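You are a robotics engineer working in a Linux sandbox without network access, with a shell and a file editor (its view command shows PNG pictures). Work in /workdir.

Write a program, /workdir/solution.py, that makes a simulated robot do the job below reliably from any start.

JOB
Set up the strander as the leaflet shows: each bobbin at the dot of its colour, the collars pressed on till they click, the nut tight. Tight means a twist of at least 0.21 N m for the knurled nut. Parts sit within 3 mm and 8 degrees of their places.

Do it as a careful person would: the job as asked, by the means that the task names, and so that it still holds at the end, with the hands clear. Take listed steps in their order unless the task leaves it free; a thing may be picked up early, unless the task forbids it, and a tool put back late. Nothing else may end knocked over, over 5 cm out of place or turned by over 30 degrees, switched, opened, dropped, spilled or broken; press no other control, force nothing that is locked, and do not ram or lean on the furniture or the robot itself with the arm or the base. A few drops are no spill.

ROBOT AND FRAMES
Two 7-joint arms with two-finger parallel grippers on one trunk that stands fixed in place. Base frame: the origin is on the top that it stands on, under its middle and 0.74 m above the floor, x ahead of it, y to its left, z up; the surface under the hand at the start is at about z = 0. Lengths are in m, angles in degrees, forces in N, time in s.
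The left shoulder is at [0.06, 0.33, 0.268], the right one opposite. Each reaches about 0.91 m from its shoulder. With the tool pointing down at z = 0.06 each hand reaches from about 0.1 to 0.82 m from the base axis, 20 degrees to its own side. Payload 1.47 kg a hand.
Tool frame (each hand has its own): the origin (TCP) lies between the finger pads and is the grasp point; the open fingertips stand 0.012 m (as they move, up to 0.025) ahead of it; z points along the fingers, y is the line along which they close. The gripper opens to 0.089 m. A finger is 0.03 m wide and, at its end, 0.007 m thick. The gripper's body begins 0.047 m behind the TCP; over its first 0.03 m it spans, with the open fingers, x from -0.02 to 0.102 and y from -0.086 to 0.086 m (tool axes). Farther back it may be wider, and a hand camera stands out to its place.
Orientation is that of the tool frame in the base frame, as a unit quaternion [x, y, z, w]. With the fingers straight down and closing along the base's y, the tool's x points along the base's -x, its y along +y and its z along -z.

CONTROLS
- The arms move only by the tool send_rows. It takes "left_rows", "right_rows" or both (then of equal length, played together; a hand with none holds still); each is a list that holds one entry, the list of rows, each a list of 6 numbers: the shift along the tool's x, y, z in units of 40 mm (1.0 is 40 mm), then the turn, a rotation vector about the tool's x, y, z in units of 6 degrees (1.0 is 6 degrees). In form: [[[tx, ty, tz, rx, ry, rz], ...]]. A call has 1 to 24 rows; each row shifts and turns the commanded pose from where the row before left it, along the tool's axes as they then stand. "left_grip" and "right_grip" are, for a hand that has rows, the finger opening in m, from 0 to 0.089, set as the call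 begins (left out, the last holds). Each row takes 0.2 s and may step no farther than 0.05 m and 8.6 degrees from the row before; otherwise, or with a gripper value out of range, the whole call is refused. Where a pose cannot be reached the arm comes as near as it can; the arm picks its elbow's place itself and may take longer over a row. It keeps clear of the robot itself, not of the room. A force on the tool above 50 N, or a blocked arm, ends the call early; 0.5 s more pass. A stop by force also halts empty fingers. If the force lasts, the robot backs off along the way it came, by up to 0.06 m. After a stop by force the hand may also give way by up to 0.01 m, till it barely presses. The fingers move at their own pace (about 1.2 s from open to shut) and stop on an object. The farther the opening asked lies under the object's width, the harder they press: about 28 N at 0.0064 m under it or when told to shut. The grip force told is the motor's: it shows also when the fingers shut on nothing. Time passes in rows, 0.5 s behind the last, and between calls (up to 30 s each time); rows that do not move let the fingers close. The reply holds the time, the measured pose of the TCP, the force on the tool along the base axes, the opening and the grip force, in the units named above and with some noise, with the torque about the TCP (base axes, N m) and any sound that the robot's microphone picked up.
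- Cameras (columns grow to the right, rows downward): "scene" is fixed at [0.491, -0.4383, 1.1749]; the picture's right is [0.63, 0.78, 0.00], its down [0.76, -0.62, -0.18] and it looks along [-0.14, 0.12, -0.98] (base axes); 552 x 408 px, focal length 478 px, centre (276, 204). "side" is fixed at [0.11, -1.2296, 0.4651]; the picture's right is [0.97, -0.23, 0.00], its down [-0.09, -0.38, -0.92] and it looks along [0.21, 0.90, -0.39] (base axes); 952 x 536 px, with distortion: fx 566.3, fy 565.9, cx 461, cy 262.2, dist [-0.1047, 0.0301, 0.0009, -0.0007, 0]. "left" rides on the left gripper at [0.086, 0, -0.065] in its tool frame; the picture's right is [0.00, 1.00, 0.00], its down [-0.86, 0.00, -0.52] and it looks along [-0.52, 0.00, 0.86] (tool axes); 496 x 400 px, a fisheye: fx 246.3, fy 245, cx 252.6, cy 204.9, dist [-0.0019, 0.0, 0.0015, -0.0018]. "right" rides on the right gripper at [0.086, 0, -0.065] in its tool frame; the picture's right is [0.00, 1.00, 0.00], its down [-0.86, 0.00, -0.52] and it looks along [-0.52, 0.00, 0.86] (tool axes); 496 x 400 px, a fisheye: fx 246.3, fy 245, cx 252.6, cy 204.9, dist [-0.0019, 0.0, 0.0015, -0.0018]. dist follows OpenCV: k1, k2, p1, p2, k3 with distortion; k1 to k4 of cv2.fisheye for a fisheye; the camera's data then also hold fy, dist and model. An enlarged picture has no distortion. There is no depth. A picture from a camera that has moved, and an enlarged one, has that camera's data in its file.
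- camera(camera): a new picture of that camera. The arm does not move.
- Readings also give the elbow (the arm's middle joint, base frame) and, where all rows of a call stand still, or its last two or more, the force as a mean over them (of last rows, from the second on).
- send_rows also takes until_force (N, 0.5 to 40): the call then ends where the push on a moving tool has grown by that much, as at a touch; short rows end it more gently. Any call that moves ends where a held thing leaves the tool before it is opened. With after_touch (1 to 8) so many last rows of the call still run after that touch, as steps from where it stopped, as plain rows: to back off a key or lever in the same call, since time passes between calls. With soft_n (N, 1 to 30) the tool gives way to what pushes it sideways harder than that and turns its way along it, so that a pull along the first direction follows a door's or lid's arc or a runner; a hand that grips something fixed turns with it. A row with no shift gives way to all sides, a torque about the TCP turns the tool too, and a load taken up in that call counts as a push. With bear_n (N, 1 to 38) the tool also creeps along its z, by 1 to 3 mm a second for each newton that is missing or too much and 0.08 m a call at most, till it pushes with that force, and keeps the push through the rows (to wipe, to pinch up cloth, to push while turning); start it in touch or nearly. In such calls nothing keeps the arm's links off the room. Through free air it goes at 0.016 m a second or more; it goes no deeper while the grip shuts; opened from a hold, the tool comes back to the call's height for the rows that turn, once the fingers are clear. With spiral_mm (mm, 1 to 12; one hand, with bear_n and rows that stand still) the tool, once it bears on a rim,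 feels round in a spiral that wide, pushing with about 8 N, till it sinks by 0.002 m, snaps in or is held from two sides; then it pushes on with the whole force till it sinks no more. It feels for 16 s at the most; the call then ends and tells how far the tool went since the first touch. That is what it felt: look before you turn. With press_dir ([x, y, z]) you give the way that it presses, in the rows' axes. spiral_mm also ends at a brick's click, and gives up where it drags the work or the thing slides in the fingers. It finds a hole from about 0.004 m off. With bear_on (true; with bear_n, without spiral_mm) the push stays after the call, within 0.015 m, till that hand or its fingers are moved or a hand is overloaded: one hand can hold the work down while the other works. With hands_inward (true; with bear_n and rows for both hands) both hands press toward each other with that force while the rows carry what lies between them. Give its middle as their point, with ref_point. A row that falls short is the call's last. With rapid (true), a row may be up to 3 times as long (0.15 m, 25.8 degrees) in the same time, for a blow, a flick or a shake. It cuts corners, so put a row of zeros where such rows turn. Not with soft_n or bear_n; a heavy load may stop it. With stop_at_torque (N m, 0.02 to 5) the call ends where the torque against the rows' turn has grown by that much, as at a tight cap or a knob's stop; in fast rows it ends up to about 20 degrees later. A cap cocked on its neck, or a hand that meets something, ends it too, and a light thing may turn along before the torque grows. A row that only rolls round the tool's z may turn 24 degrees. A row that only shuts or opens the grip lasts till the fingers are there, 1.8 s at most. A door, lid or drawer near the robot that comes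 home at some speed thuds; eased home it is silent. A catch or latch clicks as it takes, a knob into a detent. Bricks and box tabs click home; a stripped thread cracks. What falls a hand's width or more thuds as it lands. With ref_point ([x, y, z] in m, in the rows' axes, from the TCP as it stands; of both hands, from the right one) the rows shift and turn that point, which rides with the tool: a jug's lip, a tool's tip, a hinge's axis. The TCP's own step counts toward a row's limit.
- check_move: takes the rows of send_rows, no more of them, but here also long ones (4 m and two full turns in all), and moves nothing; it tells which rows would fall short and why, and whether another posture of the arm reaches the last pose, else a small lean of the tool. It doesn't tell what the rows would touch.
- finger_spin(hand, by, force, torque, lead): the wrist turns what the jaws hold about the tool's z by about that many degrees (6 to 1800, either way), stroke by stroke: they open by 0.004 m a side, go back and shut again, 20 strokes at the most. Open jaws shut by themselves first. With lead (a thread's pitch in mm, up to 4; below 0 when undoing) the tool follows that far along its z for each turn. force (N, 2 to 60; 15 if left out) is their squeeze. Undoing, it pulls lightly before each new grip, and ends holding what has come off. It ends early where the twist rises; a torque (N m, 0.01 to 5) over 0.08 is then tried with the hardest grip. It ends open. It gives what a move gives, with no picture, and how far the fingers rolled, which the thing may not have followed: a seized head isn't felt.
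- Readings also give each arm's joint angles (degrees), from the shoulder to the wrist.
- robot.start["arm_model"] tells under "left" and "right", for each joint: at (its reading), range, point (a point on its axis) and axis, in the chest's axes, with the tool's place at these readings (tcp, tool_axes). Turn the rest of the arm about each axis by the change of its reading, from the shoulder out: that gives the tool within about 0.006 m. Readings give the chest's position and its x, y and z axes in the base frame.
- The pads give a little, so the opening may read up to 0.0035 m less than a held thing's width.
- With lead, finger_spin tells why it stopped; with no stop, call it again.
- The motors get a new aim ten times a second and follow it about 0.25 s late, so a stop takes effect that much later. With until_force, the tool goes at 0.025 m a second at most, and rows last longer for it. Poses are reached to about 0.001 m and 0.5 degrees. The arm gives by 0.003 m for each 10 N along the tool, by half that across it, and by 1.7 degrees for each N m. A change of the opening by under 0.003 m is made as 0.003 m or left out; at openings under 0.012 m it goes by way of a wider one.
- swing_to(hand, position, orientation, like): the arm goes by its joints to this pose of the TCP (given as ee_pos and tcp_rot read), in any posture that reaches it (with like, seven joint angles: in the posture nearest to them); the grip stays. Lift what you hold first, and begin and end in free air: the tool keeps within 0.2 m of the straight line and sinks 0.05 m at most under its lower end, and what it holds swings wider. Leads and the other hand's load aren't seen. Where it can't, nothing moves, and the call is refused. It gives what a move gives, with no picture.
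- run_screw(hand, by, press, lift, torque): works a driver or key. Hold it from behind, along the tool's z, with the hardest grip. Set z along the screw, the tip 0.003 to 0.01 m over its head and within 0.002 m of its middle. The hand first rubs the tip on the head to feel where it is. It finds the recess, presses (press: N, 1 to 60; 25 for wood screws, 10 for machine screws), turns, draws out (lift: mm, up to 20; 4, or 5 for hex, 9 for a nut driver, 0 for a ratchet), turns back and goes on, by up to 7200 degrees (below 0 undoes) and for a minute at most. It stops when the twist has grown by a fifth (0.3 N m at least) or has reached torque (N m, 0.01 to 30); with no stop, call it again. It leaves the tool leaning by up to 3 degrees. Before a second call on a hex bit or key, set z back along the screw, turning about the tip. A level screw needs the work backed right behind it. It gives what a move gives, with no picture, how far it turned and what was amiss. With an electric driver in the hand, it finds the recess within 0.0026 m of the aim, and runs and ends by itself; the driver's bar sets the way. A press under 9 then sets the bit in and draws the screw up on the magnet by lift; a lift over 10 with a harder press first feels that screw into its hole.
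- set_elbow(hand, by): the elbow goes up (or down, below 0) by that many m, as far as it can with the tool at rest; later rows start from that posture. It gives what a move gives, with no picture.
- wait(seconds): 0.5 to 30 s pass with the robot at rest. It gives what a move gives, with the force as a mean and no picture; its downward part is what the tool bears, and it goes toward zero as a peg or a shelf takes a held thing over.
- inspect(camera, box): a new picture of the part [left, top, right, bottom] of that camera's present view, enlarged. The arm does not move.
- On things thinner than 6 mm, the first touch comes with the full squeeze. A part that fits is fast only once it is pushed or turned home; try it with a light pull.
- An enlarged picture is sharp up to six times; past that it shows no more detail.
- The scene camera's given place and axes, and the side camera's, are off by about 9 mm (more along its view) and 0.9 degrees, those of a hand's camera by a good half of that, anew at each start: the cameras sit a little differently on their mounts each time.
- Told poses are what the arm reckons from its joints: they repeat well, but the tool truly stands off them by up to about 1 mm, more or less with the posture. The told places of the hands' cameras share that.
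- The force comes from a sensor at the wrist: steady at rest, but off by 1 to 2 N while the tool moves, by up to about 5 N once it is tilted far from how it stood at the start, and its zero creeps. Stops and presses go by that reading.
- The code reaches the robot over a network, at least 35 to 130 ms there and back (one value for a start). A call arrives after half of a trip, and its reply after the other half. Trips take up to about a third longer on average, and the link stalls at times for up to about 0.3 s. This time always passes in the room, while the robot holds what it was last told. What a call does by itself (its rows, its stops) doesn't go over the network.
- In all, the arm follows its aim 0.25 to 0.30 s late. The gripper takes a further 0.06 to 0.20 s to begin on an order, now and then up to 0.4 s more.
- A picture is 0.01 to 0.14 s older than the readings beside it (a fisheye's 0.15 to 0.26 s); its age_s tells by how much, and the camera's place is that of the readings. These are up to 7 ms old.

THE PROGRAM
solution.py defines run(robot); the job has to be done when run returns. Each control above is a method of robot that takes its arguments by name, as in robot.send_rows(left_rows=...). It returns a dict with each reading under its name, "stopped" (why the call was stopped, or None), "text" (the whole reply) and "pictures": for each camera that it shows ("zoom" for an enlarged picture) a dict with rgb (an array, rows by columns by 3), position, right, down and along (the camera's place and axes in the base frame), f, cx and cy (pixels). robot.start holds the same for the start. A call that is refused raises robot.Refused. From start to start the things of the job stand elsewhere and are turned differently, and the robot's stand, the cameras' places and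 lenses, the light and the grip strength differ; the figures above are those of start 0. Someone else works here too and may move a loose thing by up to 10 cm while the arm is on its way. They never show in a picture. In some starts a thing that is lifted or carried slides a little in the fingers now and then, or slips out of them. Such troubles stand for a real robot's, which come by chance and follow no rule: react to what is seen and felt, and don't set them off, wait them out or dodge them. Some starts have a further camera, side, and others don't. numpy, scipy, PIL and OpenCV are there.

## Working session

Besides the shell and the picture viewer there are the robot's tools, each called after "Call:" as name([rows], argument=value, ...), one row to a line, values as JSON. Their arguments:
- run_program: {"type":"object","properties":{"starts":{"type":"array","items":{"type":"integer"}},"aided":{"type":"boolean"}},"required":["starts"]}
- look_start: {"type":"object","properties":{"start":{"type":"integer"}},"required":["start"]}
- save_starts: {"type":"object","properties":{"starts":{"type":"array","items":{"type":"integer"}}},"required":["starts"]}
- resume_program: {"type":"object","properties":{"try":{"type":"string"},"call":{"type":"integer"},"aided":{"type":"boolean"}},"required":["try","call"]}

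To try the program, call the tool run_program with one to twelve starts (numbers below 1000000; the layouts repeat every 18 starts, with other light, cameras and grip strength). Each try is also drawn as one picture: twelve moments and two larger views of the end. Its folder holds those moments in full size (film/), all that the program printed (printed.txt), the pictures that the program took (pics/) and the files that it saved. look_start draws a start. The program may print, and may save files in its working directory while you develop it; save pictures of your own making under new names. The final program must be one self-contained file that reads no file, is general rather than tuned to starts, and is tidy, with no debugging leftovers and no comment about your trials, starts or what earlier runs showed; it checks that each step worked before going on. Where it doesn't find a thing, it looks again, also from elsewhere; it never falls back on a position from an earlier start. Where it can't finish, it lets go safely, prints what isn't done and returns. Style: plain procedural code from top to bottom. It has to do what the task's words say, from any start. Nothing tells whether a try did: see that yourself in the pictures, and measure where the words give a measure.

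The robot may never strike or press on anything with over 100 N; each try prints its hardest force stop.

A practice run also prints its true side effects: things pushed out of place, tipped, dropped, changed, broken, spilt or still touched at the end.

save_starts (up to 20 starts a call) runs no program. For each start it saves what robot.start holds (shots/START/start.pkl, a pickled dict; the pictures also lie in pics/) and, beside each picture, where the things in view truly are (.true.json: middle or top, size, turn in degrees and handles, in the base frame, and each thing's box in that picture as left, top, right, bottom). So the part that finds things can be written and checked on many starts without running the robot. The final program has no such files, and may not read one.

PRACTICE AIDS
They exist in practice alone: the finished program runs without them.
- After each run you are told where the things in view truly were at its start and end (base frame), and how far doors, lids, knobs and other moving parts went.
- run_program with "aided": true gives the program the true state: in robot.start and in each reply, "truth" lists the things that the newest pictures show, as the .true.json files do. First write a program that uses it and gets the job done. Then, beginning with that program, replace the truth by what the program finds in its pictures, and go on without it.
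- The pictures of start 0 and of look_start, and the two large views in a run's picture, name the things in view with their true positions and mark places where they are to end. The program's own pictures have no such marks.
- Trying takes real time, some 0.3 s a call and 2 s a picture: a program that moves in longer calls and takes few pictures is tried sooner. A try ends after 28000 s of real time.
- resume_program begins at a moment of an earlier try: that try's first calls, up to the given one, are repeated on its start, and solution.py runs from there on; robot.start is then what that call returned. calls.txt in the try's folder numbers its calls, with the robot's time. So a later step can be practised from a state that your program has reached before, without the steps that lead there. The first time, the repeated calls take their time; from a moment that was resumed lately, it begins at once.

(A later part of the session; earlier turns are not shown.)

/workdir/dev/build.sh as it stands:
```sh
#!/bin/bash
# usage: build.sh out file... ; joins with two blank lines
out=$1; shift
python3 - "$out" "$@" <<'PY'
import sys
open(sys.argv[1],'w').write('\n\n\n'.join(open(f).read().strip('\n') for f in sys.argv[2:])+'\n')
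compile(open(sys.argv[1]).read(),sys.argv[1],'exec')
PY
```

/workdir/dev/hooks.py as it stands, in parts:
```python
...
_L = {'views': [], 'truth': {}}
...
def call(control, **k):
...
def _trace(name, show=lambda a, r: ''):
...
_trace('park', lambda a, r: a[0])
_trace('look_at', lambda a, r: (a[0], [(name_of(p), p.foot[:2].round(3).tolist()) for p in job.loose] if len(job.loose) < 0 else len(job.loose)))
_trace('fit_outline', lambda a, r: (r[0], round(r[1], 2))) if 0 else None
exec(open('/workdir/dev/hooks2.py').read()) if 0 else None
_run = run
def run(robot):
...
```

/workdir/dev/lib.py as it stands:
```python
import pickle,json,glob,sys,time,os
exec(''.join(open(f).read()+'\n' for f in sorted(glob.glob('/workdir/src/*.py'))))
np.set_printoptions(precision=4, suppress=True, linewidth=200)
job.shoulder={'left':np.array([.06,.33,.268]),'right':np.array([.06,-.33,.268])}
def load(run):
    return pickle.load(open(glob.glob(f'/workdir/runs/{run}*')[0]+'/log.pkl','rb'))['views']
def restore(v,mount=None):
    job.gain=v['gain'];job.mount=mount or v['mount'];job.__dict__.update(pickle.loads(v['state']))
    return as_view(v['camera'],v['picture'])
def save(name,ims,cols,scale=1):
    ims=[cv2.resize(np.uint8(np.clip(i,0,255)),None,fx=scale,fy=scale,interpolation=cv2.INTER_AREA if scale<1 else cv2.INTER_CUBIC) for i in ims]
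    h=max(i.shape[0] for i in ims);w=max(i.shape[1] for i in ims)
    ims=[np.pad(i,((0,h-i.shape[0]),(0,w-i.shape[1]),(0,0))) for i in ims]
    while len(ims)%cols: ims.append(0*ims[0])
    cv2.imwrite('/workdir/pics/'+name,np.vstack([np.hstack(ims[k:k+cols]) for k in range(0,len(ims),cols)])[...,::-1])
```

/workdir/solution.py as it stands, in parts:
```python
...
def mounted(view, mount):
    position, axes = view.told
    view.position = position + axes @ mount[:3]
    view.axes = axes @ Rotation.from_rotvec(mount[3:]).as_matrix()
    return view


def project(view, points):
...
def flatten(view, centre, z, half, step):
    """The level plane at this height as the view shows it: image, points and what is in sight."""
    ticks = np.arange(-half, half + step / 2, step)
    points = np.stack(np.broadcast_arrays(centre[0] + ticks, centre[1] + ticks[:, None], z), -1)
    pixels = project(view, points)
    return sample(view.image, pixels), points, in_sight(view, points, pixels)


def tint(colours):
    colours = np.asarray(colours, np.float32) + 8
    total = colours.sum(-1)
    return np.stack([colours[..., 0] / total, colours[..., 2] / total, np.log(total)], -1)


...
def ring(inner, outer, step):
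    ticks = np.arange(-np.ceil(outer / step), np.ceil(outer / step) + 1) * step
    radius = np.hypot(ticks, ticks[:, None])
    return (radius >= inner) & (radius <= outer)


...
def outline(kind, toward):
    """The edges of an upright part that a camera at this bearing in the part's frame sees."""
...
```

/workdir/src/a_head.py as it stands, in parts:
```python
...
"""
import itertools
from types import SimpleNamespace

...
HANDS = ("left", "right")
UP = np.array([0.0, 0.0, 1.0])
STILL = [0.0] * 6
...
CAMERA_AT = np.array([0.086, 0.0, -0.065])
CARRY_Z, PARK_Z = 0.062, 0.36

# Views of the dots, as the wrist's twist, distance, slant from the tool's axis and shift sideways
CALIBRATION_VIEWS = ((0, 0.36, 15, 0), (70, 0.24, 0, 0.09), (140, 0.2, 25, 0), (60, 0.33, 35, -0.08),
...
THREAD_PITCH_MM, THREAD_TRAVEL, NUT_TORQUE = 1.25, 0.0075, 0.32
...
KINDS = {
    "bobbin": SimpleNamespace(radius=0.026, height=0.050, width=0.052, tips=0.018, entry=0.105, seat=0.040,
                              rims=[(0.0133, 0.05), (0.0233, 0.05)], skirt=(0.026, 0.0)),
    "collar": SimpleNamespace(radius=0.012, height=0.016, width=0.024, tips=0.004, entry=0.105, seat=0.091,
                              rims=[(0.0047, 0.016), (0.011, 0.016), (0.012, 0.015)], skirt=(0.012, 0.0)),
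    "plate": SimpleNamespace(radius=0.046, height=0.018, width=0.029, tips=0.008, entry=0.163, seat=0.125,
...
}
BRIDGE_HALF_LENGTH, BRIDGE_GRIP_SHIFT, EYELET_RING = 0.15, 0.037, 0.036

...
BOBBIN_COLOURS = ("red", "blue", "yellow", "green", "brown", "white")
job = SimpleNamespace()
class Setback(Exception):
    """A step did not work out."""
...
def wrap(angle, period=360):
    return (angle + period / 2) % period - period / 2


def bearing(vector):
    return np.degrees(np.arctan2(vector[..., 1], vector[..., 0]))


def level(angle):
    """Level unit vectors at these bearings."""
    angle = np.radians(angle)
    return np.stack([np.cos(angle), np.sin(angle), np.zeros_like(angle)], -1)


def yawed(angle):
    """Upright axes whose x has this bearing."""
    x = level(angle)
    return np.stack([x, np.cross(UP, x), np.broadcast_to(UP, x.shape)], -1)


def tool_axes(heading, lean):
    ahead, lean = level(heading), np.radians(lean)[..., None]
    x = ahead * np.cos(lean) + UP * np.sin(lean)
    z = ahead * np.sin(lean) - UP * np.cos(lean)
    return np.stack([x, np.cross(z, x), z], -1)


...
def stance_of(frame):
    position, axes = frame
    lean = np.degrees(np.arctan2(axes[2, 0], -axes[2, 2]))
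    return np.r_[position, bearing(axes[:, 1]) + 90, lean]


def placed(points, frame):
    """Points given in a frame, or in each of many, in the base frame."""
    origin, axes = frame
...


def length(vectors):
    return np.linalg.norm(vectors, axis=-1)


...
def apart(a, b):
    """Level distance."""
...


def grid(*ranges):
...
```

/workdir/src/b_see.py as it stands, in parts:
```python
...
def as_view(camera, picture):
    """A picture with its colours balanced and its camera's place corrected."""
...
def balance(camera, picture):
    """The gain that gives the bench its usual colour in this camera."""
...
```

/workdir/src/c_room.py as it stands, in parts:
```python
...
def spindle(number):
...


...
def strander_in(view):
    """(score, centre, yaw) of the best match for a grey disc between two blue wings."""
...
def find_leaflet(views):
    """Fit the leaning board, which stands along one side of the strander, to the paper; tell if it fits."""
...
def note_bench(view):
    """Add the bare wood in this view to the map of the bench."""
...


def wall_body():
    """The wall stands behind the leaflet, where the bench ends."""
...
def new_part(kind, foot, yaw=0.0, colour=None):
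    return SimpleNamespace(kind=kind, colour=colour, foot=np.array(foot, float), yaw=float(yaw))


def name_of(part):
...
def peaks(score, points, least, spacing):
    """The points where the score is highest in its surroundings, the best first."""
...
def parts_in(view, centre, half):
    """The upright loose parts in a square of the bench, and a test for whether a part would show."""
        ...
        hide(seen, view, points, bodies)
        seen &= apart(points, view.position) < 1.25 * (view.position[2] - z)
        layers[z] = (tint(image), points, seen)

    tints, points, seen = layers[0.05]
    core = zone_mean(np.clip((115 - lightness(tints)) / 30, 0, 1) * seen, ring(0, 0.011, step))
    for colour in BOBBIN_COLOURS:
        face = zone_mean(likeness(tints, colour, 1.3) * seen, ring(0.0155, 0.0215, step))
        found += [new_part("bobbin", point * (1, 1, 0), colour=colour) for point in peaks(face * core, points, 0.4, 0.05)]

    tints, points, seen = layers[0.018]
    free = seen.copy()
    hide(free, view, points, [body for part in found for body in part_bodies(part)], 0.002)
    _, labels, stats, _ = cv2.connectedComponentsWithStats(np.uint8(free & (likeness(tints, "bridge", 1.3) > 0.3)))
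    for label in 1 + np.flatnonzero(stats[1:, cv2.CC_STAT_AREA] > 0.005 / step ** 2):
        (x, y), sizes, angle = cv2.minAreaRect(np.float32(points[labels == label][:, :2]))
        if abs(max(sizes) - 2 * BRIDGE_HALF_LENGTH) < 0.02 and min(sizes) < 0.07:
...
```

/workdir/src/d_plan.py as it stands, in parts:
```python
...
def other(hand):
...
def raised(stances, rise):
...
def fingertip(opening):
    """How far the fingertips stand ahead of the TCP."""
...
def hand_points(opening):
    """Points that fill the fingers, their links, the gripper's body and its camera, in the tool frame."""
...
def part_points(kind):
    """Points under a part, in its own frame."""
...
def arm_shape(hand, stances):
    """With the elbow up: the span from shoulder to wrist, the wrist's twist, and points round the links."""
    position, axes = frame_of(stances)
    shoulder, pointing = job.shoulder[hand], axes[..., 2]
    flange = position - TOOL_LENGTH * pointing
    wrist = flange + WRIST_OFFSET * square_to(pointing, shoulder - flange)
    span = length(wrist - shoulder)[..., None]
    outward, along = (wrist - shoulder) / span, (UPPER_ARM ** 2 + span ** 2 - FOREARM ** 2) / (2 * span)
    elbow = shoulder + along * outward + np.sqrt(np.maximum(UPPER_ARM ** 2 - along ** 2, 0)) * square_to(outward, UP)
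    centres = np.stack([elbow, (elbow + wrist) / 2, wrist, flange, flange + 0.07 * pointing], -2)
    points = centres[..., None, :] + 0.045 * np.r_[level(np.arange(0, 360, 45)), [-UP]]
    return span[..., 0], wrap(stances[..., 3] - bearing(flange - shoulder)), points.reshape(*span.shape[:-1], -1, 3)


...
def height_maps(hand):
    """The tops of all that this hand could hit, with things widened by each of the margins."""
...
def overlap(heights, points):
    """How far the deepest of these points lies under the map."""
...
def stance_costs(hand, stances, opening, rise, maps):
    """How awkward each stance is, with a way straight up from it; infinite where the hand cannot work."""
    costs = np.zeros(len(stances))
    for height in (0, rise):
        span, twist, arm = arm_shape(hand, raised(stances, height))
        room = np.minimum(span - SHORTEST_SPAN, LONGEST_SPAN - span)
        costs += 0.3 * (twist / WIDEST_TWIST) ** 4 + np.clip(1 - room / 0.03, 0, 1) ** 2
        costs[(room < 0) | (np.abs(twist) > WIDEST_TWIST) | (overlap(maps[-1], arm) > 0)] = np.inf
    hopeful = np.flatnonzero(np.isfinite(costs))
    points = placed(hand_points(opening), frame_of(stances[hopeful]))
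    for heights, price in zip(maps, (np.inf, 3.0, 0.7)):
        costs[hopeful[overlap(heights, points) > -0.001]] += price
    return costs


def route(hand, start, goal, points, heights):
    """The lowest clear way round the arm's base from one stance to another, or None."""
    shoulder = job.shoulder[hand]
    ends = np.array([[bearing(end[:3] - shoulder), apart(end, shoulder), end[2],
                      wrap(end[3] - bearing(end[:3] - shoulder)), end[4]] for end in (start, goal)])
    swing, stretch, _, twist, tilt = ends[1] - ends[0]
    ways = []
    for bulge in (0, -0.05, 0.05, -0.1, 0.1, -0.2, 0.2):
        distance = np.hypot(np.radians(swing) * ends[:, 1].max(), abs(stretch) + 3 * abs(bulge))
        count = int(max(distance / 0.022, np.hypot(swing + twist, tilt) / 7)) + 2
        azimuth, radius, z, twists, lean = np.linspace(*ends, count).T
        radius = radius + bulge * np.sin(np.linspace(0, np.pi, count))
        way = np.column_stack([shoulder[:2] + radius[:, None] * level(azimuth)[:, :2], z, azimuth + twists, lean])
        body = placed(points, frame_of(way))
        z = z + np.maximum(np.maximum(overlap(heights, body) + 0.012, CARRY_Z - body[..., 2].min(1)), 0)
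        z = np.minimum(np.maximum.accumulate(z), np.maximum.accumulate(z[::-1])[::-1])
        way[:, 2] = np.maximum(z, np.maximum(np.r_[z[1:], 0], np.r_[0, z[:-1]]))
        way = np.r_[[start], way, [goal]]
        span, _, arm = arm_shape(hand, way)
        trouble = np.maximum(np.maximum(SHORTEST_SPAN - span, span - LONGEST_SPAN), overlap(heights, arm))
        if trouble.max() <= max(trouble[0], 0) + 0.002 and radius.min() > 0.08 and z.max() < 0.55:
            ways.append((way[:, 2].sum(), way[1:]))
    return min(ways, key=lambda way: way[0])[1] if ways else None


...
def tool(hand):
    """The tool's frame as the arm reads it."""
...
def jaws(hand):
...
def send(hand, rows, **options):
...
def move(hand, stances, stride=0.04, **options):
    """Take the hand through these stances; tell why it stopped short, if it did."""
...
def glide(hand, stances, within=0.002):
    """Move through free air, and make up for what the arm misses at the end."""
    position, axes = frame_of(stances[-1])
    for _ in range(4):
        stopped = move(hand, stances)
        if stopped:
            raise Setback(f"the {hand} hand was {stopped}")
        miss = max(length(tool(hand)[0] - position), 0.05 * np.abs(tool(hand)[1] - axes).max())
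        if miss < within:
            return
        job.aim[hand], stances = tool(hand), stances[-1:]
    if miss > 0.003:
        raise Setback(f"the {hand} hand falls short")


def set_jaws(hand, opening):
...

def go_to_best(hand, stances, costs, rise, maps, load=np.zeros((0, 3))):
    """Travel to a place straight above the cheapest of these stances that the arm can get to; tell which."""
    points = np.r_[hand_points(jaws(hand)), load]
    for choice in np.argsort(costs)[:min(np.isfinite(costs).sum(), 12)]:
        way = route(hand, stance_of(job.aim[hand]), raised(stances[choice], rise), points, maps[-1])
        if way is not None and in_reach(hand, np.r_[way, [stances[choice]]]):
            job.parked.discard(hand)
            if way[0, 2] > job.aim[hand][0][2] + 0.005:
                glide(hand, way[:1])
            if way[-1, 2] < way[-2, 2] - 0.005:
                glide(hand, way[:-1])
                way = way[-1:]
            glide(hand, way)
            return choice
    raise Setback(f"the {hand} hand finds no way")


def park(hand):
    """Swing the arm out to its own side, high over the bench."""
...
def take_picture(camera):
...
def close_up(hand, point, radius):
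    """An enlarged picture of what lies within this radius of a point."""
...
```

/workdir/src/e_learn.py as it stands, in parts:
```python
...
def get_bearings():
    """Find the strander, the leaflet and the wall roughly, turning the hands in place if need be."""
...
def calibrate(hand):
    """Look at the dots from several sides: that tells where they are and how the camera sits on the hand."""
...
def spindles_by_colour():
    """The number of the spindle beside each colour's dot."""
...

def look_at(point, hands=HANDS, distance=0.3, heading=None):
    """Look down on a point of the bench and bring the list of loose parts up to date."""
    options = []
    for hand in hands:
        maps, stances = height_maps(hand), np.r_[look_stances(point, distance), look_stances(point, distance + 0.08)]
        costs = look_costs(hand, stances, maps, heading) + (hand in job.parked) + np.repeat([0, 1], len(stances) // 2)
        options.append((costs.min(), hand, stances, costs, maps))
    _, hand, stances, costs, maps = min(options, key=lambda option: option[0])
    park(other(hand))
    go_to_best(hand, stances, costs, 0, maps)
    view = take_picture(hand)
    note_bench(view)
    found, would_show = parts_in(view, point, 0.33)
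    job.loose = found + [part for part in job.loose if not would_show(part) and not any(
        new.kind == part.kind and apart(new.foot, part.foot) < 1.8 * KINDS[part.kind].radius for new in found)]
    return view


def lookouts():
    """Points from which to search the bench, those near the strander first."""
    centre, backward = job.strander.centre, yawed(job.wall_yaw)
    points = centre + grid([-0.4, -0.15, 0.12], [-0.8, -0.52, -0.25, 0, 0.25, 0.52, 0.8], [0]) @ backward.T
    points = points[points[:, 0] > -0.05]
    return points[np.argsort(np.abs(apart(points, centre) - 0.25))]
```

```bash
cd /workdir && cat > src/f_work.py <<'EOF'
# ---------------------------------------------------------------- choosing how to carry a part

def grips_for(kind):
    """The ways to hold a part, as stances in its own frame, ordered by heading."""
    shape = KINDS[kind]
    if kind == "bridge":
        heading, lean, shift = grid([0, 180], LEANS, [-0.07, -0.039, 0.039, 0.07]).T
    else:
        heading, lean, shift = grid(np.arange(0, 360, 15), LEANS, [0]).T
    leaning = np.clip(lean / 20, -1, 1)
    on_pad = np.column_stack([-0.007 * leaning, 0 * lean, np.full(len(lean), fingertip(shape.width))])
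    on_part = (np.outer(shape.tips + 0.008 * np.abs(np.sin(np.radians(lean))), UP)
               + (shift * (1 + 0.3 * np.abs(leaning)))[:, None] * level(heading))
    return np.column_stack([on_part - np.einsum("nij,nj->ni", tool_axes(heading, lean), on_pad), heading, lean])


def holding(part, grips, turn=0):
    """The stances of a tool that has these grips on a part."""
    position = part.foot + grips[..., :3] @ yawed(part.yaw + turn).T
    return np.concatenate([position, grips[..., 3:] + (part.yaw + turn, 0)], -1)


def grip_on(frame, hand):
    """The tool's stance in a part's frame."""
    (origin, axes), (position, hand_axes) = frame, tool(hand)
    return stance_of(((position - origin) @ axes, axes.T @ hand_axes))


def on_strander(part):
    return part.foot[2] == KINDS[part.kind].seat


def headroom(part):
    """How far the hand goes straight up from a grip on this part, with it or without it."""
    shape = KINDS[part.kind]
    if on_strander(part):
        return max(shape.entry - shape.seat, shape.height - shape.tips) + 0.02
    return CARRY_Z + 0.003


def wide_open(part):
    return KINDS[part.kind].width + 0.014


def taking_costs(hand, part, maps):
    grips = grips_for(part.kind)
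    costs = stance_costs(hand, holding(part, grips), wide_open(part), headroom(part), maps)
    return costs + (grips[:, 4] / 15) ** 2 + 20 * np.maximum(length(grips[:, :2]) - 0.05, 0)


def setting_costs(hand, goal, maps):
    """For each grip, the cost of setting the part down, turned as suits the hand best."""
    symmetry, costs = KINDS[goal.kind].symmetry, taking_costs(hand, goal, maps)
    if on_strander(goal):
        costs[np.abs(grips_for(goal.kind)[:, 4]) > STEEPEST_SEATING] = np.inf
    return np.tile(costs.reshape(symmetry, -1).min(0), symmetry)


def free_spots(part, heights):
    """Places on the bench with room for a part, those on its way to the strander first."""
    inner = cv2.erode(job.bench, np.uint8(ring(0, 0.03, 0.01)))
    corner, spots = job.bench_points[0, 0, :2], []
    yaws = np.arange(0, 180, 30) if part.kind == "bridge" else [0]
    for foot, yaw in itertools.product(job.bench_points[::5, ::5][inner[::5, ::5] > 0], yaws):
        points = placed(part_points(part.kind), (foot, yawed(yaw)))
        cells = np.clip(np.int32((points[:, :2] - corner) / 0.01 + 0.5), 0, len(inner) - 1)
        if inner[cells[:, 1], cells[:, 0]].all() and overlap(heights, points) <= 0:
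            spots.append(new_part(part.kind, foot, yaw, part.colour))
    return sorted(spots, key=lambda spot: apart(spot.foot, part.foot) + 1.5 * apart(spot.foot, job.strander.centre))


def plan(parts, seat):
    """The best (part, hand, costs by grip, goal): to the seat, or first to a spot that is handier."""
    maps = {hand: height_maps(hand) for hand in HANDS}
    seating = {hand: setting_costs(hand, seat, maps[hand]) for hand in HANDS}
    takes = [(part, hand, taking_costs(hand, part, maps[hand])) for part in parts for hand in HANDS]
    takes = [(part, hand, costs + seat.setbacks * (job.random.random(len(costs)) + 2 * job.random.random()))
             for part, hand, costs in takes]
    best = min(((part, hand, costs + seating[hand], seat) for part, hand, costs in takes), key=lambda way: way[2].min())
    part, hand, taking = min(takes, key=lambda take: take[2].min())
    least = 2 * taking.min() + min(costs.min() for costs in seating.values()) + RELAY_PRICE
    if best[2].min() > least:
        for spot in free_spots(part, maps[hand][-1])[:150]:
            costs = taking + setting_costs(hand, spot, maps[hand]) + RELAY_PRICE
            if costs.min() < best[2].min():
                costs += min((taking_costs(then, spot, maps[then]) + seating[then]).min() for then in HANDS)
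            if costs.min() < best[2].min():
                best = (part, hand, costs, spot)
            if best[2].min() < least + 1:
                break
    if not np.isfinite(best[2].min()):
        raise Setback(f"no hand can get at the {name_of(seat)}")
    return best


def find(seat):
    """A loose part for this seat, just seen from above."""
    unvisited = list(lookouts())
    for _ in range(len(unvisited) + 10):
        known = [part for part in job.loose if name_of(part) == name_of(seat)]
        if known:
            part, hand, costs, _ = plan(known, seat)
            look_at(part.foot, [hand], 0.27, holding(part, grips_for(part.kind))[costs.argmin(), 3])
            job.loose = [listed for listed in job.loose if listed is not part]
            for seen in sorted(job.loose, key=lambda seen: apart(seen.foot, part.foot)):
                if name_of(seen) == name_of(seat) and apart(seen.foot, part.foot) < 0.015:
                    return seen
        elif unvisited:
            with contextlib.suppress(Setback):
                look_at(unvisited.pop(0), HANDS, 0.34)
    raise Setback(f"the {name_of(seat)} is not to be found")


# ---------------------------------------------------------------- taking and setting down

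def part_close_up(hand, kind, frame):
    shape = KINDS[kind]
    return close_up(hand, frame[0] + frame[1][:, 2] * shape.height * 0.7, 0.07 if kind == "bridge" else shape.radius + 0.014)


def measure(hand, part, spread):
    """[x, y, z, yaw] of an upright part near where it is expected, from a close-up; None if it is not there."""
    view = part_close_up(hand, part.kind, (part.foot, yawed(part.yaw)))
    fit, share = fit_part(view, part, spread)
    return fit if share > 0.6 else None


def take(hand, part, costs):
    """Pick a part off the bench by the cheapest grip that the arm can get to; tell the grip."""
    shape, rise = KINDS[part.kind], headroom(part)
    park(other(hand))
    set_jaws(hand, wide_open(part))
    stances = holding(part, grips_for(part.kind))
    stance = stances[go_to_best(hand, stances, costs, rise, height_maps(hand))]
    fit = measure(hand, part, (0.002, 0.002, 0))
    if fit is None or apart(fit, part.foot) > 0.006:
        raise Setback(f"the {name_of(part)} is not where it was")
    stance[:3] += fit[:3] - part.foot
    if part.kind == "bridge":
        stance = holding(new_part("bridge", fit[:3], fit[3]), grips_for("bridge")[length(stances - stance).argmin()])
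    part.foot, part.yaw = fit[:3], fit[3]
    glide(hand, [raised(stance, rise)], 0.001)
    if move(hand, [stance], 0.005, until_force=6):
        raise Setback(f"the fingers met something beside the {name_of(part)}")
    set_jaws(hand, shape.width - 0.008)
    if abs(jaws(hand) - shape.width) > 0.0035:
        set_jaws(hand, wide_open(part))
        raise Setback(f"the fingers missed the {name_of(part)}")
    job.loose = [listed for listed in job.loose if listed is not part]
    position, axes = tool(hand)
    centred = part.foot + axes[:, 1] * ((position - part.foot) @ axes[:, 1]) * (1, 1, 0)
    job.held = SimpleNamespace(hand=hand, part=part, grip=grip_on((centred, yawed(part.yaw)), hand))
    glide(hand, [raised(stance, rise)])


def check_grip():
    """See how the part sits in the fingers now."""
    hand, part, grip = job.held.hand, job.held.part, job.held.grip
    shape, (position, axes) = KINDS[part.kind], tool(hand)
    if abs(jaws(hand) - shape.width) > 0.0035:
        raise Setback(f"the {name_of(part)} is no longer between the pads")
    own = axes @ tool_axes(grip[3], grip[4]).T
    foot = position - own @ grip[:3]

    def frames_for(guesses):
        tipped = Rotation.from_rotvec(np.outer(guesses[:, 3], axes[:, 1]), degrees=True).as_matrix()
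        turned = tipped @ own @ yawed(guesses[:, 4])
        return foot + guesses[:, :3] @ axes.T + shape.height * (own[:, 2] - turned[..., 2]), turned

    view = part_close_up(hand, part.kind, (foot, own))
    edges = outline(part.kind, bearing((view.position - foot) @ own))
    spread = (0.002, 0.0005, 0.002, 2, {"plate": 2, "bridge": 0.3}.get(part.kind, 0))
    fit, share = fit_outline(view, edges, frames_for, np.zeros(5), spread, 0.002)
    if share < 0.4:
        raise Setback(f"the {name_of(part)} sits askew in the fingers")
    origin, turned = frames_for(fit[None])
    job.held.grip = grip_on((origin[0], turned[0]), hand)


def bear_down(hand, force, rows=3, **options):
    """Push straight down with a force; tell what was heard."""
    reply = send(hand, [STILL] * rows, bear_n=force, press_dir=(-UP @ tool(hand)[1]).tolist(), **options)
    job.aim[hand] = tool(hand)
    return reply["text"]


def lower(hand, home):
    """Go straight down toward a stance till something bears; tell how far above it that is."""
    below = stance_of(job.aim[hand])
    below[2] = home[2] - 0.005
    move(hand, [below], 0.002, until_force=5)
    return tool(hand)[0][2] - home[2]


def press_collar(hand, home):
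    """Press the held collar on till it clicks; tell if it did."""
    for force in (10, 18, 26, 33):
        if "snap" in bear_down(hand, force):
            return True
    return False


def slide_on(hand, goal, home):
    """Lower the held part on to its place, feeling for the way in if it catches; tell if it got there."""
    left = lower(hand, home)
    if goal.kind == "collar" and on_strander(goal):
        return press_collar(hand, home)
    for _ in range(2):
        if left > 0.0025 and on_strander(goal):
            bear_down(hand, 10, 4, spiral_mm=3)
            left = lower(hand, home)
    return left < 0.0025


def set_down(goal):
    """Carry the held part to a goal, set it there, let go and lift the hand."""
    hand, shape, rise = job.held.hand, KINDS[goal.kind], headroom(goal)
    grip, maps = job.held.grip, height_maps(hand)
    if on_strander(goal):
        goal.foot = goal.foot + job.strander.shift[hand]
    turns = np.arange(0, 360, 360 / shape.symmetry)
    stances = np.array([holding(goal, grip, turn) for turn in turns])
    costs = stance_costs(hand, stances, wide_open(goal), rise, maps)
    costs += np.abs(wrap(stances[:, 3] - stance_of(job.aim[hand])[3])) / 360
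    load = (part_points(goal.kind) - grip[:3]) @ tool_axes(grip[3], grip[4])
    goal.yaw += turns[go_to_best(hand, stances, costs, rise, maps, load)]
    for _ in range(3):
        check_grip()
        home = holding(goal, job.held.grip)
        glide(hand, [raised(home, rise)])
        glide(hand, [raised(home, 0.005 + (shape.entry - shape.seat) * on_strander(goal))], 0.0005)
        if slide_on(hand, goal, home):
            break
        lift(hand, home[2] + rise)
    else:
        raise Setback(f"the {name_of(goal)} does not go on")
    set_jaws(hand, wide_open(goal))
    job.held = None
    lift(hand, home[2] + rise)


def lift(hand, z):
    """Raise the hand straight up to this height."""
    stance = stance_of(job.aim[hand])
    stance[2] = max(stance[2], z)
    glide(hand, [stance])


def is_seated(hand, seat):
    fit = measure(hand, seat, (0.0007, 0.0007, 0.002))
    return fit is not None and apart(fit, seat.foot) < 0.0025 and abs(fit[2] - seat.foot[2]) < 0.0025


def tighten(nut):
    """Run the nut down its thread till the twist has risen."""
    grips, rise = grips_for("nut"), headroom(nut)
    grips = grips[grips[:, 4] == 0]
    maps = {hand: height_maps(hand) for hand in HANDS}
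    costs = {hand: stance_costs(hand, holding(nut, grips), wide_open(nut), rise, maps[hand]) for hand in HANDS}
    hand = min(HANDS, key=lambda hand: costs[hand].min() + (hand in job.parked))
    nut.foot = job.strander.centre + job.strander.shift[hand] + nut.foot[2] * UP
    stances = holding(nut, grips)
    park(other(hand))
    set_jaws(hand, wide_open(nut))
    turning = np.abs(wrap(stances[:, 3] - stance_of(job.aim[hand])[3])) / 360
    stance = stances[go_to_best(hand, stances, costs[hand] + turning, rise, maps[hand])]
    glide(hand, [stance], 0.0005)
    for _ in range(8):
        reply = call("finger_spin", hand=hand, by=1800, lead=THREAD_PITCH_MM, torque=NUT_TORQUE)
        job.aim[hand] = tool(hand)
        if reply["stopped"]:
            break
    lift(hand, stance[2] + rise)
    nut.foot[2] -= THREAD_TRAVEL
    if "torque asked" not in (reply["stopped"] or "") or not is_seated(hand, nut):
        raise Setback("the nut is not tight")


def mount(seat):
    """Bring a part to its seat, by way of a handier spot if need be, and check that it sits."""
    for _ in range(3):
        part, hand, costs, goal = plan([find(seat)], seat)
        take(hand, part, costs)
        goal = copy.deepcopy(goal)
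        set_down(goal)
        if not on_strander(goal):
            job.loose.append(goal)
        elif is_seated(hand, goal):
            if goal.kind == "nut":
                tighten(goal)
            job.seated.append(goal)
            return
        else:
            raise Setback(f"the {name_of(seat)} is not on its seat")
    raise Setback(f"the {name_of(seat)} does not come within reach")


def recover():
    """Put down what a hand still holds, and lift the working hand clear."""
    if job.held and abs(jaws(job.held.hand) - KINDS[job.held.part.kind].width) < 0.0035:
        hand, part = job.held.hand, job.held.part
        maps = height_maps(hand)
        part.foot = tool(hand)[0] * (1, 1, 0)
        for spot in free_spots(part, maps[-1])[:60]:
            if stance_costs(hand, holding(spot, job.held.grip[None]), wide_open(spot), headroom(spot), maps)[0] < 1:
                set_down(spot)
                job.loose.append(spot)
                break
    job.held = None
    for hand in set(HANDS) - job.parked:
        lift(hand, 0.1)


def seats_by_step():
    """The leaflet's steps, each as the seats that it fills."""
    centre, yaw = job.strander.centre, job.strander.yaw
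    steps = [[("bobbin", spindle(number), 0, colour) for colour, number in spindles_by_colour().items()],
             [("collar", spindle(number), 0, None) for number in range(6)],
             [("plate", centre, yaw + 30, None)], [("nut", centre, 0, None)],
             [("bridge", centre, yaw, None)], [("die", centre, 0, None)]]
    return [[new_part(kind, place + KINDS[kind].seat * UP, turn, colour) for kind, place, turn, colour in step]
            for step in steps]


def run(robot):
    chest = np.array(robot.start["chest position"])
    vars(job).update(
        robot=robot, readings=dict(robot.start), random=np.random.default_rng(0), gain={}, lens={}, aim={},
        shoulder={hand: chest + robot.start["arm_model"][hand]["point"][0] for hand in HANDS},
        mount={hand: np.zeros(6) for hand in HANDS}, parked=set(), held=None, seated=[], loose=[], dots=[], bench=0)
    get_bearings()
    for hand in sorted(HANDS, key=lambda hand: apart(job.shoulder[hand], job.strander.centre), reverse=False):
        park(other(hand))
        calibrate(hand)
    take_stock()
    for step in seats_by_step():
        while step:
            seat = step.pop(0)
            try:
                mount(seat)
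            except Setback as setback:
                print(f"Setback: {setback}")
                recover()
                seat.setbacks += 1
                if seat.setbacks > 3:
                    return
                step.append(seat)
    for hand in HANDS:
        park(hand)
    print("The strander is set up.")
EOF
python3 - <<'EOF'
p='/workdir/src/a_head.py';s=open(p).read()
s=s.replace('import itertools\n','import contextlib\nimport copy\nimport itertools\n')
s=s.replace('''CARRY_Z, PARK_Z = 0.062, 0.36
''','''CARRY_Z, PARK_Z = 0.062, 0.36
LEANS, STEEPEST_SEATING, RELAY_PRICE = (-42, -30, -20, -10, 0, 10, 20, 30, 42, 55), 20, 4
''')
for k,n in (('bobbin',24),('collar',24),('plate',6),('nut',24),('bridge',2),('die',24)):
    a=s.index(f'"{k}": SimpleNamespace(');b=s.index('rims=',a)
    s=s[:b]+f'symmetry={n}, '+s[b:]
s=s.replace("BRIDGE_HALF_LENGTH, BRIDGE_GRIP_SHIFT, EYELET_RING = 0.15, 0.037, 0.036","BRIDGE_HALF_LENGTH, EYELET_RING = 0.15, 0.036")
open(p,'w').write(s)

p='/workdir/src/c_room.py';s=open(p).read()
s=s.replace('peaks(face * core, points, 0.4, 0.05)]','peaks(face * core, points, 0.55, 0.05)]')
s=s.replace('yaw=float(yaw))','yaw=float(yaw), setbacks=0)')
s+='''

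def fit_part(view, part, spread):
    """[x, y, z, yaw] of an upright part near where it is expected, and the share of its edges that shows."""
    yaw = part.yaw
    if part.kind == "plate":
        image, points, _ = flatten(view, part.foot, part.foot[2] + 0.006, 0.042, 0.001)
        eyelets = (np.abs(apart(points, part.foot) - EYELET_RING) < 0.005) * np.maximum(tint(image)[..., 2] - 110, 0)
        yaw = bearing((eyelets[..., None] * level(6 * bearing(points - part.foot))).sum((0, 1))) / 6
    edges = outline(part.kind, bearing(view.position - part.foot) - yaw)
    spread = (*spread, {"plate": 2, "bridge": 1}.get(part.kind, 0))
    return fit_outline(view, edges, upright_frames, np.r_[part.foot, yaw], spread)
'''
open(p,'w').write(s)

p='/workdir/src/e_learn.py';s=open(p).read()
a=s.index('    view = take_picture(hand)\n    note_bench');b=s.index('def lookouts')
s=s[:a]+'''    note_parts(take_picture(hand), point)


'''+s[b:]
s=s.replace('''def look_at(''','''def note_parts(view, centre):
    """Bring the list of loose parts up to date, most exactly round a point of the bench."""
    note_bench(view)
    found, would_show = parts_in(view, centre, 0.33)
    for part in found:
        if apart(part.foot, centre) < 0.1 or part.kind == "bridge":
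            fit, _ = fit_part(view, part, (0.002, 0.002, 0))
            part.foot, part.yaw = fit[:3], fit[3]
    job.loose = found + [part for part in job.loose if not would_show(part) and not any(
        new.kind == part.kind and apart(new.foot, part.foot) < 1.8 * KINDS[part.kind].radius for new in found)]


def take_stock():
    """Go over the first pictures again, now that the hand cameras are calibrated."""
    views = [mounted(view, job.mount[view.camera]) for view in job.overviews if view.camera in HANDS]
    find_leaflet(job.overviews)
    for view in views:
        note_parts(view, view.position + 0.15 * view.axes[:, 2])
    job.wall = wall_body()


def look_at(''').replace('def look_at(point, hands=HANDS, distance=0.3, heading=None):','def look_at(point, hands, distance, heading=None):').replace('"""Look down on a point of the bench and bring the list of loose parts up to date."""','"""Look down on a point of the bench with the hand that can do it best."""')
open(p,'w').write(s)

p='/workdir/src/d_plan.py';s=open(p).read()
s=s.replace('''    swing, stretch, _, twist, tilt''','''    wrist = job.readings[f"{hand}_joint angles"][6] * np.sign(shoulder[1])
    ends[0, 3] = wrist + wrap(ends[0, 3] - wrist)
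    swing, stretch, _, twist, tilt''')
s=s.replace('''    return span[..., 0], wrap(stances[..., 3] - bearing(flange - shoulder)), points.reshape(*span.shape[:-1], -1, 3)''','''    twist = wrap(stances[..., 3] - bearing(flange - shoulder))
    return span[..., 0], twist, points.reshape(*span.shape[:-1], -1, 3), elbow''')
s=s.replace('span, twist, arm = arm_shape','span, twist, arm, _ = arm_shape').replace('span, _, arm = arm_shape','span, _, arm, _ = arm_shape')
s=s.replace("the wrist's twist, and points round the links.","the wrist's twist, points round the links, the elbow.")
s=s.replace('''            if way[0, 2] > job.aim[hand][0][2] + 0.005:
                glide(hand, way[:1])
            if way[-1, 2] < way[-2, 2] - 0.005:
                glide(hand, way[:-1])
                way = way[-1:]
            glide(hand, way)
            return choice
''','''            follow(hand, way)
            return choice
''')
s=s.replace('''def go_to_best(''','''def follow(hand, way):
    """Go up, across in stretches and down, keeping the elbow up as the way was planned."""
    if way[0, 2] > job.aim[hand][0][2] + 0.005:
        glide(hand, way[:1])
    for stretch in np.array_split(way[:-1], len(way) // 20 + 1):
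        glide(hand, stretch, 0.005)
        if length(arm_shape(hand, stretch[-1])[3] - job.readings[f"{hand}_elbow"]) > 0.04:
            call("set_elbow", hand=hand, by=0.15)
    glide(hand, way[-1:])


def go_to_best(''')
s=s.replace("    if miss > 0.003:\n","    if miss > 0.005:\n")
open(p,'w').write(s)
EOF
python3 - <<'EOF'
p='/workdir/dev/hooks.py';s=open(p).read()
a=s.index("_trace('fit_outline'");b=s.index('_run = run')
s=s[:a]+'''_trace('plan', lambda a, r: (name_of(r[0]), r[0].foot, r[1], 'cost %.1f' % r[2].min(), grips_for(r[0].kind)[r[2].argmin()][3:], 'to', r[3].foot))
_trace('measure', lambda a, r: (name_of(a[1]), None if r is None else ((r[:3] - a[1].foot) * 1000).round(1), None if r is None else round(r[3], 1), _L.get('fit', [0, 0])[1]))
_trace('check_grip', lambda a, r: ((_L['fit'][0] * (1000, 1000, 1000, 1, 1)).round(2), _L['fit'][1]))
_trace('lower', lambda a, r: '%.1f mm' % (r * 1000))
_trace('mount', lambda a, r: '==== DONE ' + name_of(a[0]))
_trace('take', lambda a, r: (name_of(a[1]), job.held.grip))
_trace('recover')
_fit = fit_outline
def fit_outline(view, edges, frames_for, start, spread, pull=0.0):
    r = _fit(view, edges, frames_for, start, spread, pull)
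    _L['fit'] = (r[0], round(r[1], 2))
    if _L['views'] and view.fisheye is None:
        _L['views'][-1]['overlay'] = project(view, placed(edges[:, 0], frames_for(r[0][None])))[0]
        _L['views'][-1]['held'] = _pk.dumps(job.held)
    return r
'''+s[b:]
s=s.replace("""_trace('look_at', lambda a, r: (a[0], [(name_of(p), p.foot[:2].round(3).tolist()) for p in job.loose] if len(job.loose) < 0 else len(job.loose)))""","""_trace('look_at', lambda a, r: (a[0], len(job.loose)))""")
open(p,'w').write(s)
EOF
cat > dev/dbg.sh <<'EOF'
#!/bin/bash
cd /workdir && dev/build.sh solution.py src/*.py dev/hooks.py && wc -l solution.py
EOF
chmod +x dev/dbg.sh; dev/dbg.sh
```

```text
1343 solution.py
```

```bash
cd /workdir && cat > dev/mkworld.py <<'EOF'
exec(open('/workdir/dev/lib.py').read())
LAY=pickle.load(open('dev/lay.pkl','rb'));ref=pickle.load(open('dev/str.pkl','rb'));W={}
for L in range(18):
    s=pickle.load(open(f'shots/{L}/start.pkl','rb'));job.gain={};job.mount={};job.seated=[];job.bench=0
    cams=('scene',)+HANDS;job.gain={c:balance(c,s['pictures'][c]) for c in cams}
    V=[as_view(c,s['pictures'][c]) for c in cams]
    # shift each view so that parts land on the truth
    sc,c,yaw=max([strander_in(v) for v in V],key=lambda f:f[0]);job.strander=SimpleNamespace(centre=c,yaw=yaw);find_leaflet(V)
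    cs=[]
    for v in V[1:]:
        found,_=parts_in(v,v.position,0.45);d=[]
        for p in found:
            m=sorted([np.array(t['centre'])*(1,1,0)-p.foot for t in LAY[L] if t['name'].split()[-1]==p.kind],key=length)[0]
            if length(m)<0.03:d.append(m)
        if d: v.position=v.position+np.median(d,0);cs.append(strander_in(v))
    sc,c,yaw=max(cs,key=lambda f:f[0]);job.strander=SimpleNamespace(centre=c,yaw=0 if L==15 else 90);find_leaflet(V)
    for v in V: note_bench(v)
    parts=[]
    for t in LAY[L]:
        k=t['name'].split()[-1];p=new_part(k,np.array(t['centre'])*(1,1,0),t['yaw'],t['name'].split()[0] if k=='bobbin' else None)
        if not any(apart(q.foot,p.foot)<0.01 for q in parts): parts.append(p)
    W[L]=dict(strander=job.strander,leaflet=job.leaflet,wall_yaw=job.wall_yaw,wall=wall_body(),bench=job.bench,bench_points=job.bench_points,loose=parts)
    print(L,c,len(parts),end=' | ')
pickle.dump(W,open('dev/worlds.pkl','wb'))
EOF
python3 dev/mkworld.py
cat > dev/t6.py <<'EOF'
exec(open('/workdir/dev/lib.py').read())
W=pickle.load(open('dev/worlds.pkl','rb'))
def dry(L,world):
    vars(job).update(copy.deepcopy(world));job.seated=[];job.random=np.random.default_rng(0);t0=time.time()
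    global spindles_by_colour
    spindles_by_colour=lambda:dict(zip(BOBBIN_COLOURS,np.random.default_rng(L).permutation(6)))
    msg=''
    for step in seats_by_step():
        while step:
            seat=step.pop(0)
            try:
                for k in range(3):
                    part,hand,costs,goal=plan([p for p in job.loose if name_of(p)==name_of(seat)],seat)
                    g=grips_for(part.kind)[costs.argmin()];maps=height_maps(hand)
                    job.loose=[p for p in job.loose if p is not part];maps=height_maps(hand)
                    turns=np.arange(0,360,360/KINDS[part.kind].symmetry);st=np.array([holding(goal,g,t) for t in turns])
                    c=stance_costs(hand,st,wide_open(goal),headroom(goal),maps);a=raised(holding(part,g),headroom(part))
                    job.readings={f'{hand}_joint angles':[0]*6+[wrap(a[3]-bearing(a[:3]-job.shoulder[hand]))*np.sign(job.shoulder[hand][1])]}
                    pts=np.r_[hand_points(KINDS[part.kind].width),(part_points(goal.kind)-g[:3])@tool_axes(g[3],g[4])]
                    for n,i in enumerate(np.argsort(c)[:min(12,np.isfinite(c).sum())]):
                        way=route(hand,a,raised(st[i],headroom(goal)),pts,maps[-1])
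                        if way is not None:break
                    else: msg+=' NOROUTE'
                    if g[4] or not on_strander(goal) or costs.min()>3: msg+=f" {name_of(seat)[:3]}:{hand[0]}{g[4]:.0f}({costs.min():.0f}){'' if on_strander(goal) else '>'}"
                    if on_strander(goal): job.seated.append(goal);break
                    job.loose.append(goal)
            except Setback as e:
                msg+=f' FAIL[{name_of(seat)}]';seat.setbacks+=1
                if seat.setbacks<2: step.append(seat)
    print(L,msg,'%.0fs'%(time.time()-t0),flush=True)
if __name__=='__main__':
  for L in (map(int,sys.argv[1:]) if sys.argv[1:] else range(18)): dry(L,W[L])
EOF
python3 dev/t6.py
```

```text
0 [ 0.32  -0.252  0.   ] 16 | 1 [ 0.324 -0.248  0.   ] 16 | 2 [ 0.32  -0.052  0.   ] 16 | 3 [0.324 0.248 0.   ] 16 | 4 [0.324 0.048 0.   ] 16 | 5 [0.324 0.048 0.   ] 16 | 6 [0.32  0.248 0.   ] 16 | 7 [0.324 0.052 0.   ] 16 | 8 [0.328 0.096 0.   ] 16 | 9 [0.324 0.248 0.   ] 16 | 10 [0.32 0.   0.  ] 16 | 11 [ 0.32  -0.244  0.   ] 16 | 12 [ 0.324 -0.252  0.   ] 16 | 13 [ 0.324 -0.248  0.   ] 16 | 14 [0.324 0.1   0.   ] 16 | 15 [ 0.548 -0.024  0.   ] 16 | 16 [0.324 0.252 0.   ] 16 | 17 [ 0.32  -0.052  0.   ] 16 | 0  red:r0(4) blu:l0(5) yel:l0(4) gre:r0(4) bro:l0(4) whi:l0(4) col:r0(4) col:r-10(5) col:r0(5) col:r0(4) col:r0(4) FAIL[collar] FAIL[collar] pla:r0(4) bri:r0(4) die:r0(4) 3s
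1  red:r0(4) blu:l0(4) bro:l0(4) whi:r0(4) col:r0(4) col:r-10(5) col:r0(5) col:r0(4) col:r0(4) col:r-42(26)> NOROUTE col:l0(5) pla:r0(4) nut:r0(4) bri:r0(4) die:r0(4) 3s
2  red:r0(4) blu:r0(4) yel:l0(4) gre:l0(4) bro:r0(4) whi:r0(4) NOROUTE col:l0(4) col:r0(4) col:l0(4) col:l0(4) col:r-10(5) col:r-30(20)> col:l0(4) pla:r0(4) nut:r0(4) bri:r0(4) die:r0(4) 4s
3  red:l0(4) blu:l-10(6) yel:l0(4) gre:l-10(5) whi:l0(5) col:l0(5) col:r0(4) col:l0(4) col:r0(4) col:l-10(5) FAIL[collar] FAIL[collar] nut:r0(4) bri:l0(4) die:r0(4) 3s
4  blu:r0(4) yel:r0(4) gre:l0(4) bro:l-10(5) whi:l0(4) col:l0(4) col:l0(4) col:l0(4) col:l0(4) col:r0(4) FAIL[collar] FAIL[collar] pla:r0(4) nut:r0(4) bri:r0(4) die:l0(4) 3s
5  red:r0(4) NOROUTE blu:r0(4) yel:l0(4) gre:l0(4) bro:l-20(8) whi:r0(4) col:l0(4) col:l0(4) col:r0(4) col:l0(4) col:l0(4) col:l0(4) pla:l0(4) nut:r0(4) bri:r0(4) NOROUTE die:l-10(5) 3s
6  red:l0(4) blu:l0(4) yel:l-10(6) gre:l0(4) bro:l-10(5) whi:l-10(5) col:l0(5) col:r0(4) col:r0(4) col:r0(4) col:r0(5) col:l-42(26)> col:l-10(5) pla:l0(4) nut:l0(4) NOROUTE bri:l0(4) die:l0(4) 3s
7  red:l-10(5) blu:r0(4) yel:r0(4) gre:l0(4) bro:l-10(5) whi:r0(4) col:l0(4) col:l0(4) col:r0(4) col:r0(4) col:l0(4) col:l-10(5) pla:r0(4) nut:r0(4) NOROUTE bri:l0(4) die:r0(4) 2s
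8  red:l0(4) NOROUTE blu:r-10(5) yel:l0(4) gre:l0(4) bro:l-20(8) whi:l0(4) col:l0(4) col:r0(4) col:r0(4) col:r0(4) col:l0(4) col:r0(5) pla:l0(4) nut:r0(4) bri:l0(4) die:l0(4) 3s
9  NOROUTE blu:r10(5) gre:l0(4) bro:l0(5) whi:l-10(5) col:l0(5) col:r0(4) col:l0(4) col:r0(4) col:l0(4) col:l-10(5) pla:r0(4) nut:l0(4) bri:l0(4) die:l0(4) 3s
10  red:r-10(5) blu:r0(4) yel:l0(4) gre:l0(4) bro:l-20(7) whi:r0(4) col:l0(4) col:r0(4) col:r0(4) col:l0(4) col:l0(4) col:r0(4) pla:r0(4) nut:r0(4) bri:l0(4) die:r0(4) 3s
11  red:r-10(5) blu:l0(4) yel:r0(4) gre:l0(4) bro:l0(5) whi:l10(5) col:r0(4) NOROUTE col:l10(5) col:r0(5) col:r0(4) col:r-10(5) col:r-42(24)> col:r0(4) nut:r0(4) bri:r0(4) die:r0(4) 3s
12  red:l0(4) blu:r0(4) yel:l0(5) gre:l0(4) bro:r0(4) whi:l0(4) col:r0(4) col:r-10(5) col:r0(5) col:r-10(5) col:r-42(25)> col:r-10(5) FAIL[collar] FAIL[collar] pla:r0(4) nut:r0(4) bri:r0(4) die:r-10(5) 2s
13  red:l0(4) yel:l0(4) gre:r0(4) bro:l0(4) whi:r0(4) col:r0(4) col:r-10(5) col:r0(5) col:r-10(5) col:r-10(5) FAIL[collar] FAIL[collar] pla:r0(4) bri:r0(4) die:r0(4) 2s
14  red:l0(4) blu:r0(4) yel:l0(5) bro:r10(5) whi:l0(4) col:l0(4) col:r0(4) col:r0(4) col:r0(4) col:l0(4) col:l-42(25)> col:l0(4) pla:r0(4) nut:r0(4) NOROUTE bri:r0(4) die:l0(4) 3s
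15  blu:l0(4) yel:r42(26)> yel:l0(4) gre:r10(5) bro:l20(14) whi:r20(8) col:r0(4) col:l0(4) col:r0(4) col:l0(4) col:l0(4) col:r42(24)> col:r0(4) pla:l0(4) nut:l0(4) bri:l0(4) 3s
16  red:l0(5) blu:l-10(6) yel:l-10(5) gre:l0(4) bro:l0(4) whi:l0(4) col:l0(5) col:r0(4) col:l0(4) col:r0(4) col:l0(4) col:l0(4) pla:l0(4) nut:l0(4) bri:r0(4) die:r0(4) 4s
17  red:r0(4) blu:l0(4) yel:r0(4) gre:l0(4) NOROUTE bro:r-10(5) whi:r0(4) col:l0(4) col:r0(4) col:r0(4) col:r0(4) col:l0(4) FAIL[collar] FAIL[collar] pla:l0(4) nut:r0(4) bri:r0(4) die:l0(4) 4s
```

```bash
cd /workdir && cat > dev/t7.py <<'EOF'
exec(open('/workdir/dev/lib.py').read())
W=pickle.load(open('dev/worlds.pkl','rb'))
for L in range(18):
    w=W[L];c=w['strander'].centre;msg=''
    for p in w['loose']:
        d=(p.foot-c)@yawed(w['strander'].yaw);R=KINDS[p.kind].radius
        gap_disc=length(d)-.12-R;q=np.maximum(np.abs(d[:2])-(.16,.07),0);gap_base=length(q)-R
        if min(gap_disc,gap_base)<0.03 and p.kind!='bridge': msg+=f" {p.kind[:3]}{(d[:2]*1000).round().astype(int).tolist()} disc{gap_disc*1000:.0f} base{gap_base*1000:.0f} rL{apart(p.foot,job.shoulder['left']):.2f} rR{apart(p.foot,job.shoulder['right']):.2f};"
    print(L,msg)
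EOF
python3 dev/t7.py; cat > dev/t8.py <<'EOF'
exec(open('/workdir/dev/lib.py').read())
V=load('011');ims=[]
for i in (1,2,5,7,10,13):
    ims.append(restore(V[i]).image)
save('m.png',ims,3,0.8)
EOF
python3 dev/t8.py
```

```text
0  bob[141, -115] disc36 base19 rL0.58 rR0.43; col[-122, 85] disc17 base3 rL0.73 rR0.18; col[-155, -102] disc54 base20 rL0.82 rR0.37; col[-200, -27] disc70 base28 rL0.83 rR0.31;
1  bob[163, -117] disc55 base21 rL0.56 rR0.45; bob[112, 122] disc20 base26 rL0.49 rR0.24; col[-176, 46] disc50 base4 rL0.78 rR0.24;
2  bob[177, 87] disc51 base-2 rL0.27 rR0.49; pla[-182, -131] disc58 base19 rL0.69 rR0.40; col[-42, 136] disc10 base54 rL0.44 rR0.27; col[-186, 16] disc55 base14 rL0.62 rR0.26;
3  col[-90, 100] disc3 base18 rL0.24 rR0.51; col[-195, -5] disc63 base23 rL0.39 rR0.47;
4  bob[97, 142] disc26 base46 rL0.22 rR0.49; bob[186, 87] disc59 base5 rL0.20 rR0.59; die[-164, -108] disc64 base26 rL0.58 rR0.43; col[-103, -89] disc4 base7 rL0.52 rR0.45;
5  bob[102, -112] disc5 base16 rL0.42 rR0.61; col[-155, 87] disc46 base5 rL0.47 rR0.28;
6  bob[206, 39] disc64 base20 rL0.25 rR0.81; col[-123, 104] disc29 base22 rL0.26 rR0.48; col[-178, -34] disc49 base6 rL0.39 rR0.50;
7  bob[206, 54] disc67 base20 rL0.22 rR0.62; bob[199, -54] disc60 base13 rL0.33 rR0.66; col[-199, 72] disc80 base27 rL0.51 rR0.27; col[-190, 18] disc59 base18 rL0.53 rR0.31;
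8  bob[111, -135] disc29 base39 rL0.42 rR0.67; col[-181, 98] disc74 base23 rL0.45 rR0.30;
9  bob[167, -120] disc60 base24 rL0.39 rR0.84; bob[116, 117] disc19 base21 rL0.15 rR0.71; col[-197, -29] disc67 base25 rL0.40 rR0.48;
10  bob[126, -102] disc16 base6 rL0.42 rR0.58;
11  bob[135, -101] disc23 base5 rL0.57 rR0.42; bob[180, 4] disc34 base-6 rL0.47 rR0.37; die[-145, -102] disc45 base20 rL0.80 rR0.37; col[-183, -46] disc57 base11 rL0.82 rR0.32;
12  bob[140, -116] disc36 base20 rL0.58 rR0.44; bob[156, 111] disc45 base15 rL0.45 rR0.28; col[-119, 84] disc14 base2 rL0.72 rR0.18; col[-182, 8] disc50 base10 rL0.81 rR0.28; col[-200, -48] disc74 base28 rL0.84 rR0.34;
13  bob[156, -105] disc42 base9 rL0.56 rR0.44; col[-87, 108] disc7 base26 rL0.68 rR0.16; col[-192, -44] disc65 base20 rL0.83 rR0.33;
14  bob[186, 73] disc54 base0 rL0.20 rR0.64; col[-200, -66] disc79 base28 rL0.54 rR0.40; col[-182, 33] disc53 base10 rL0.47 rR0.34;
15  bob[168, -123] disc62 base28 rL0.81 rR0.68; pla[-183, -139] disc64 base27 rL0.58 rR0.35; col[-179, -42] disc52 base7 rL0.50 rR0.41;
16  bob[196, -97] disc73 base19 rL0.38 rR0.86; bob[200, -9] disc54 base14 rL0.30 rR0.83;
17  bob[188, -115] disc74 base27 rL0.42 rR0.60; bob[150, 93] disc30 base-3 rL0.29 rR0.46; pla[-158, -132] disc40 base16 rL0.67 rR0.41; die[-61, 138] disc19 base56 rL0.46 rR0.25; col[-171, -7] disc39 base-1 rL0.61 rR0.29;
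```

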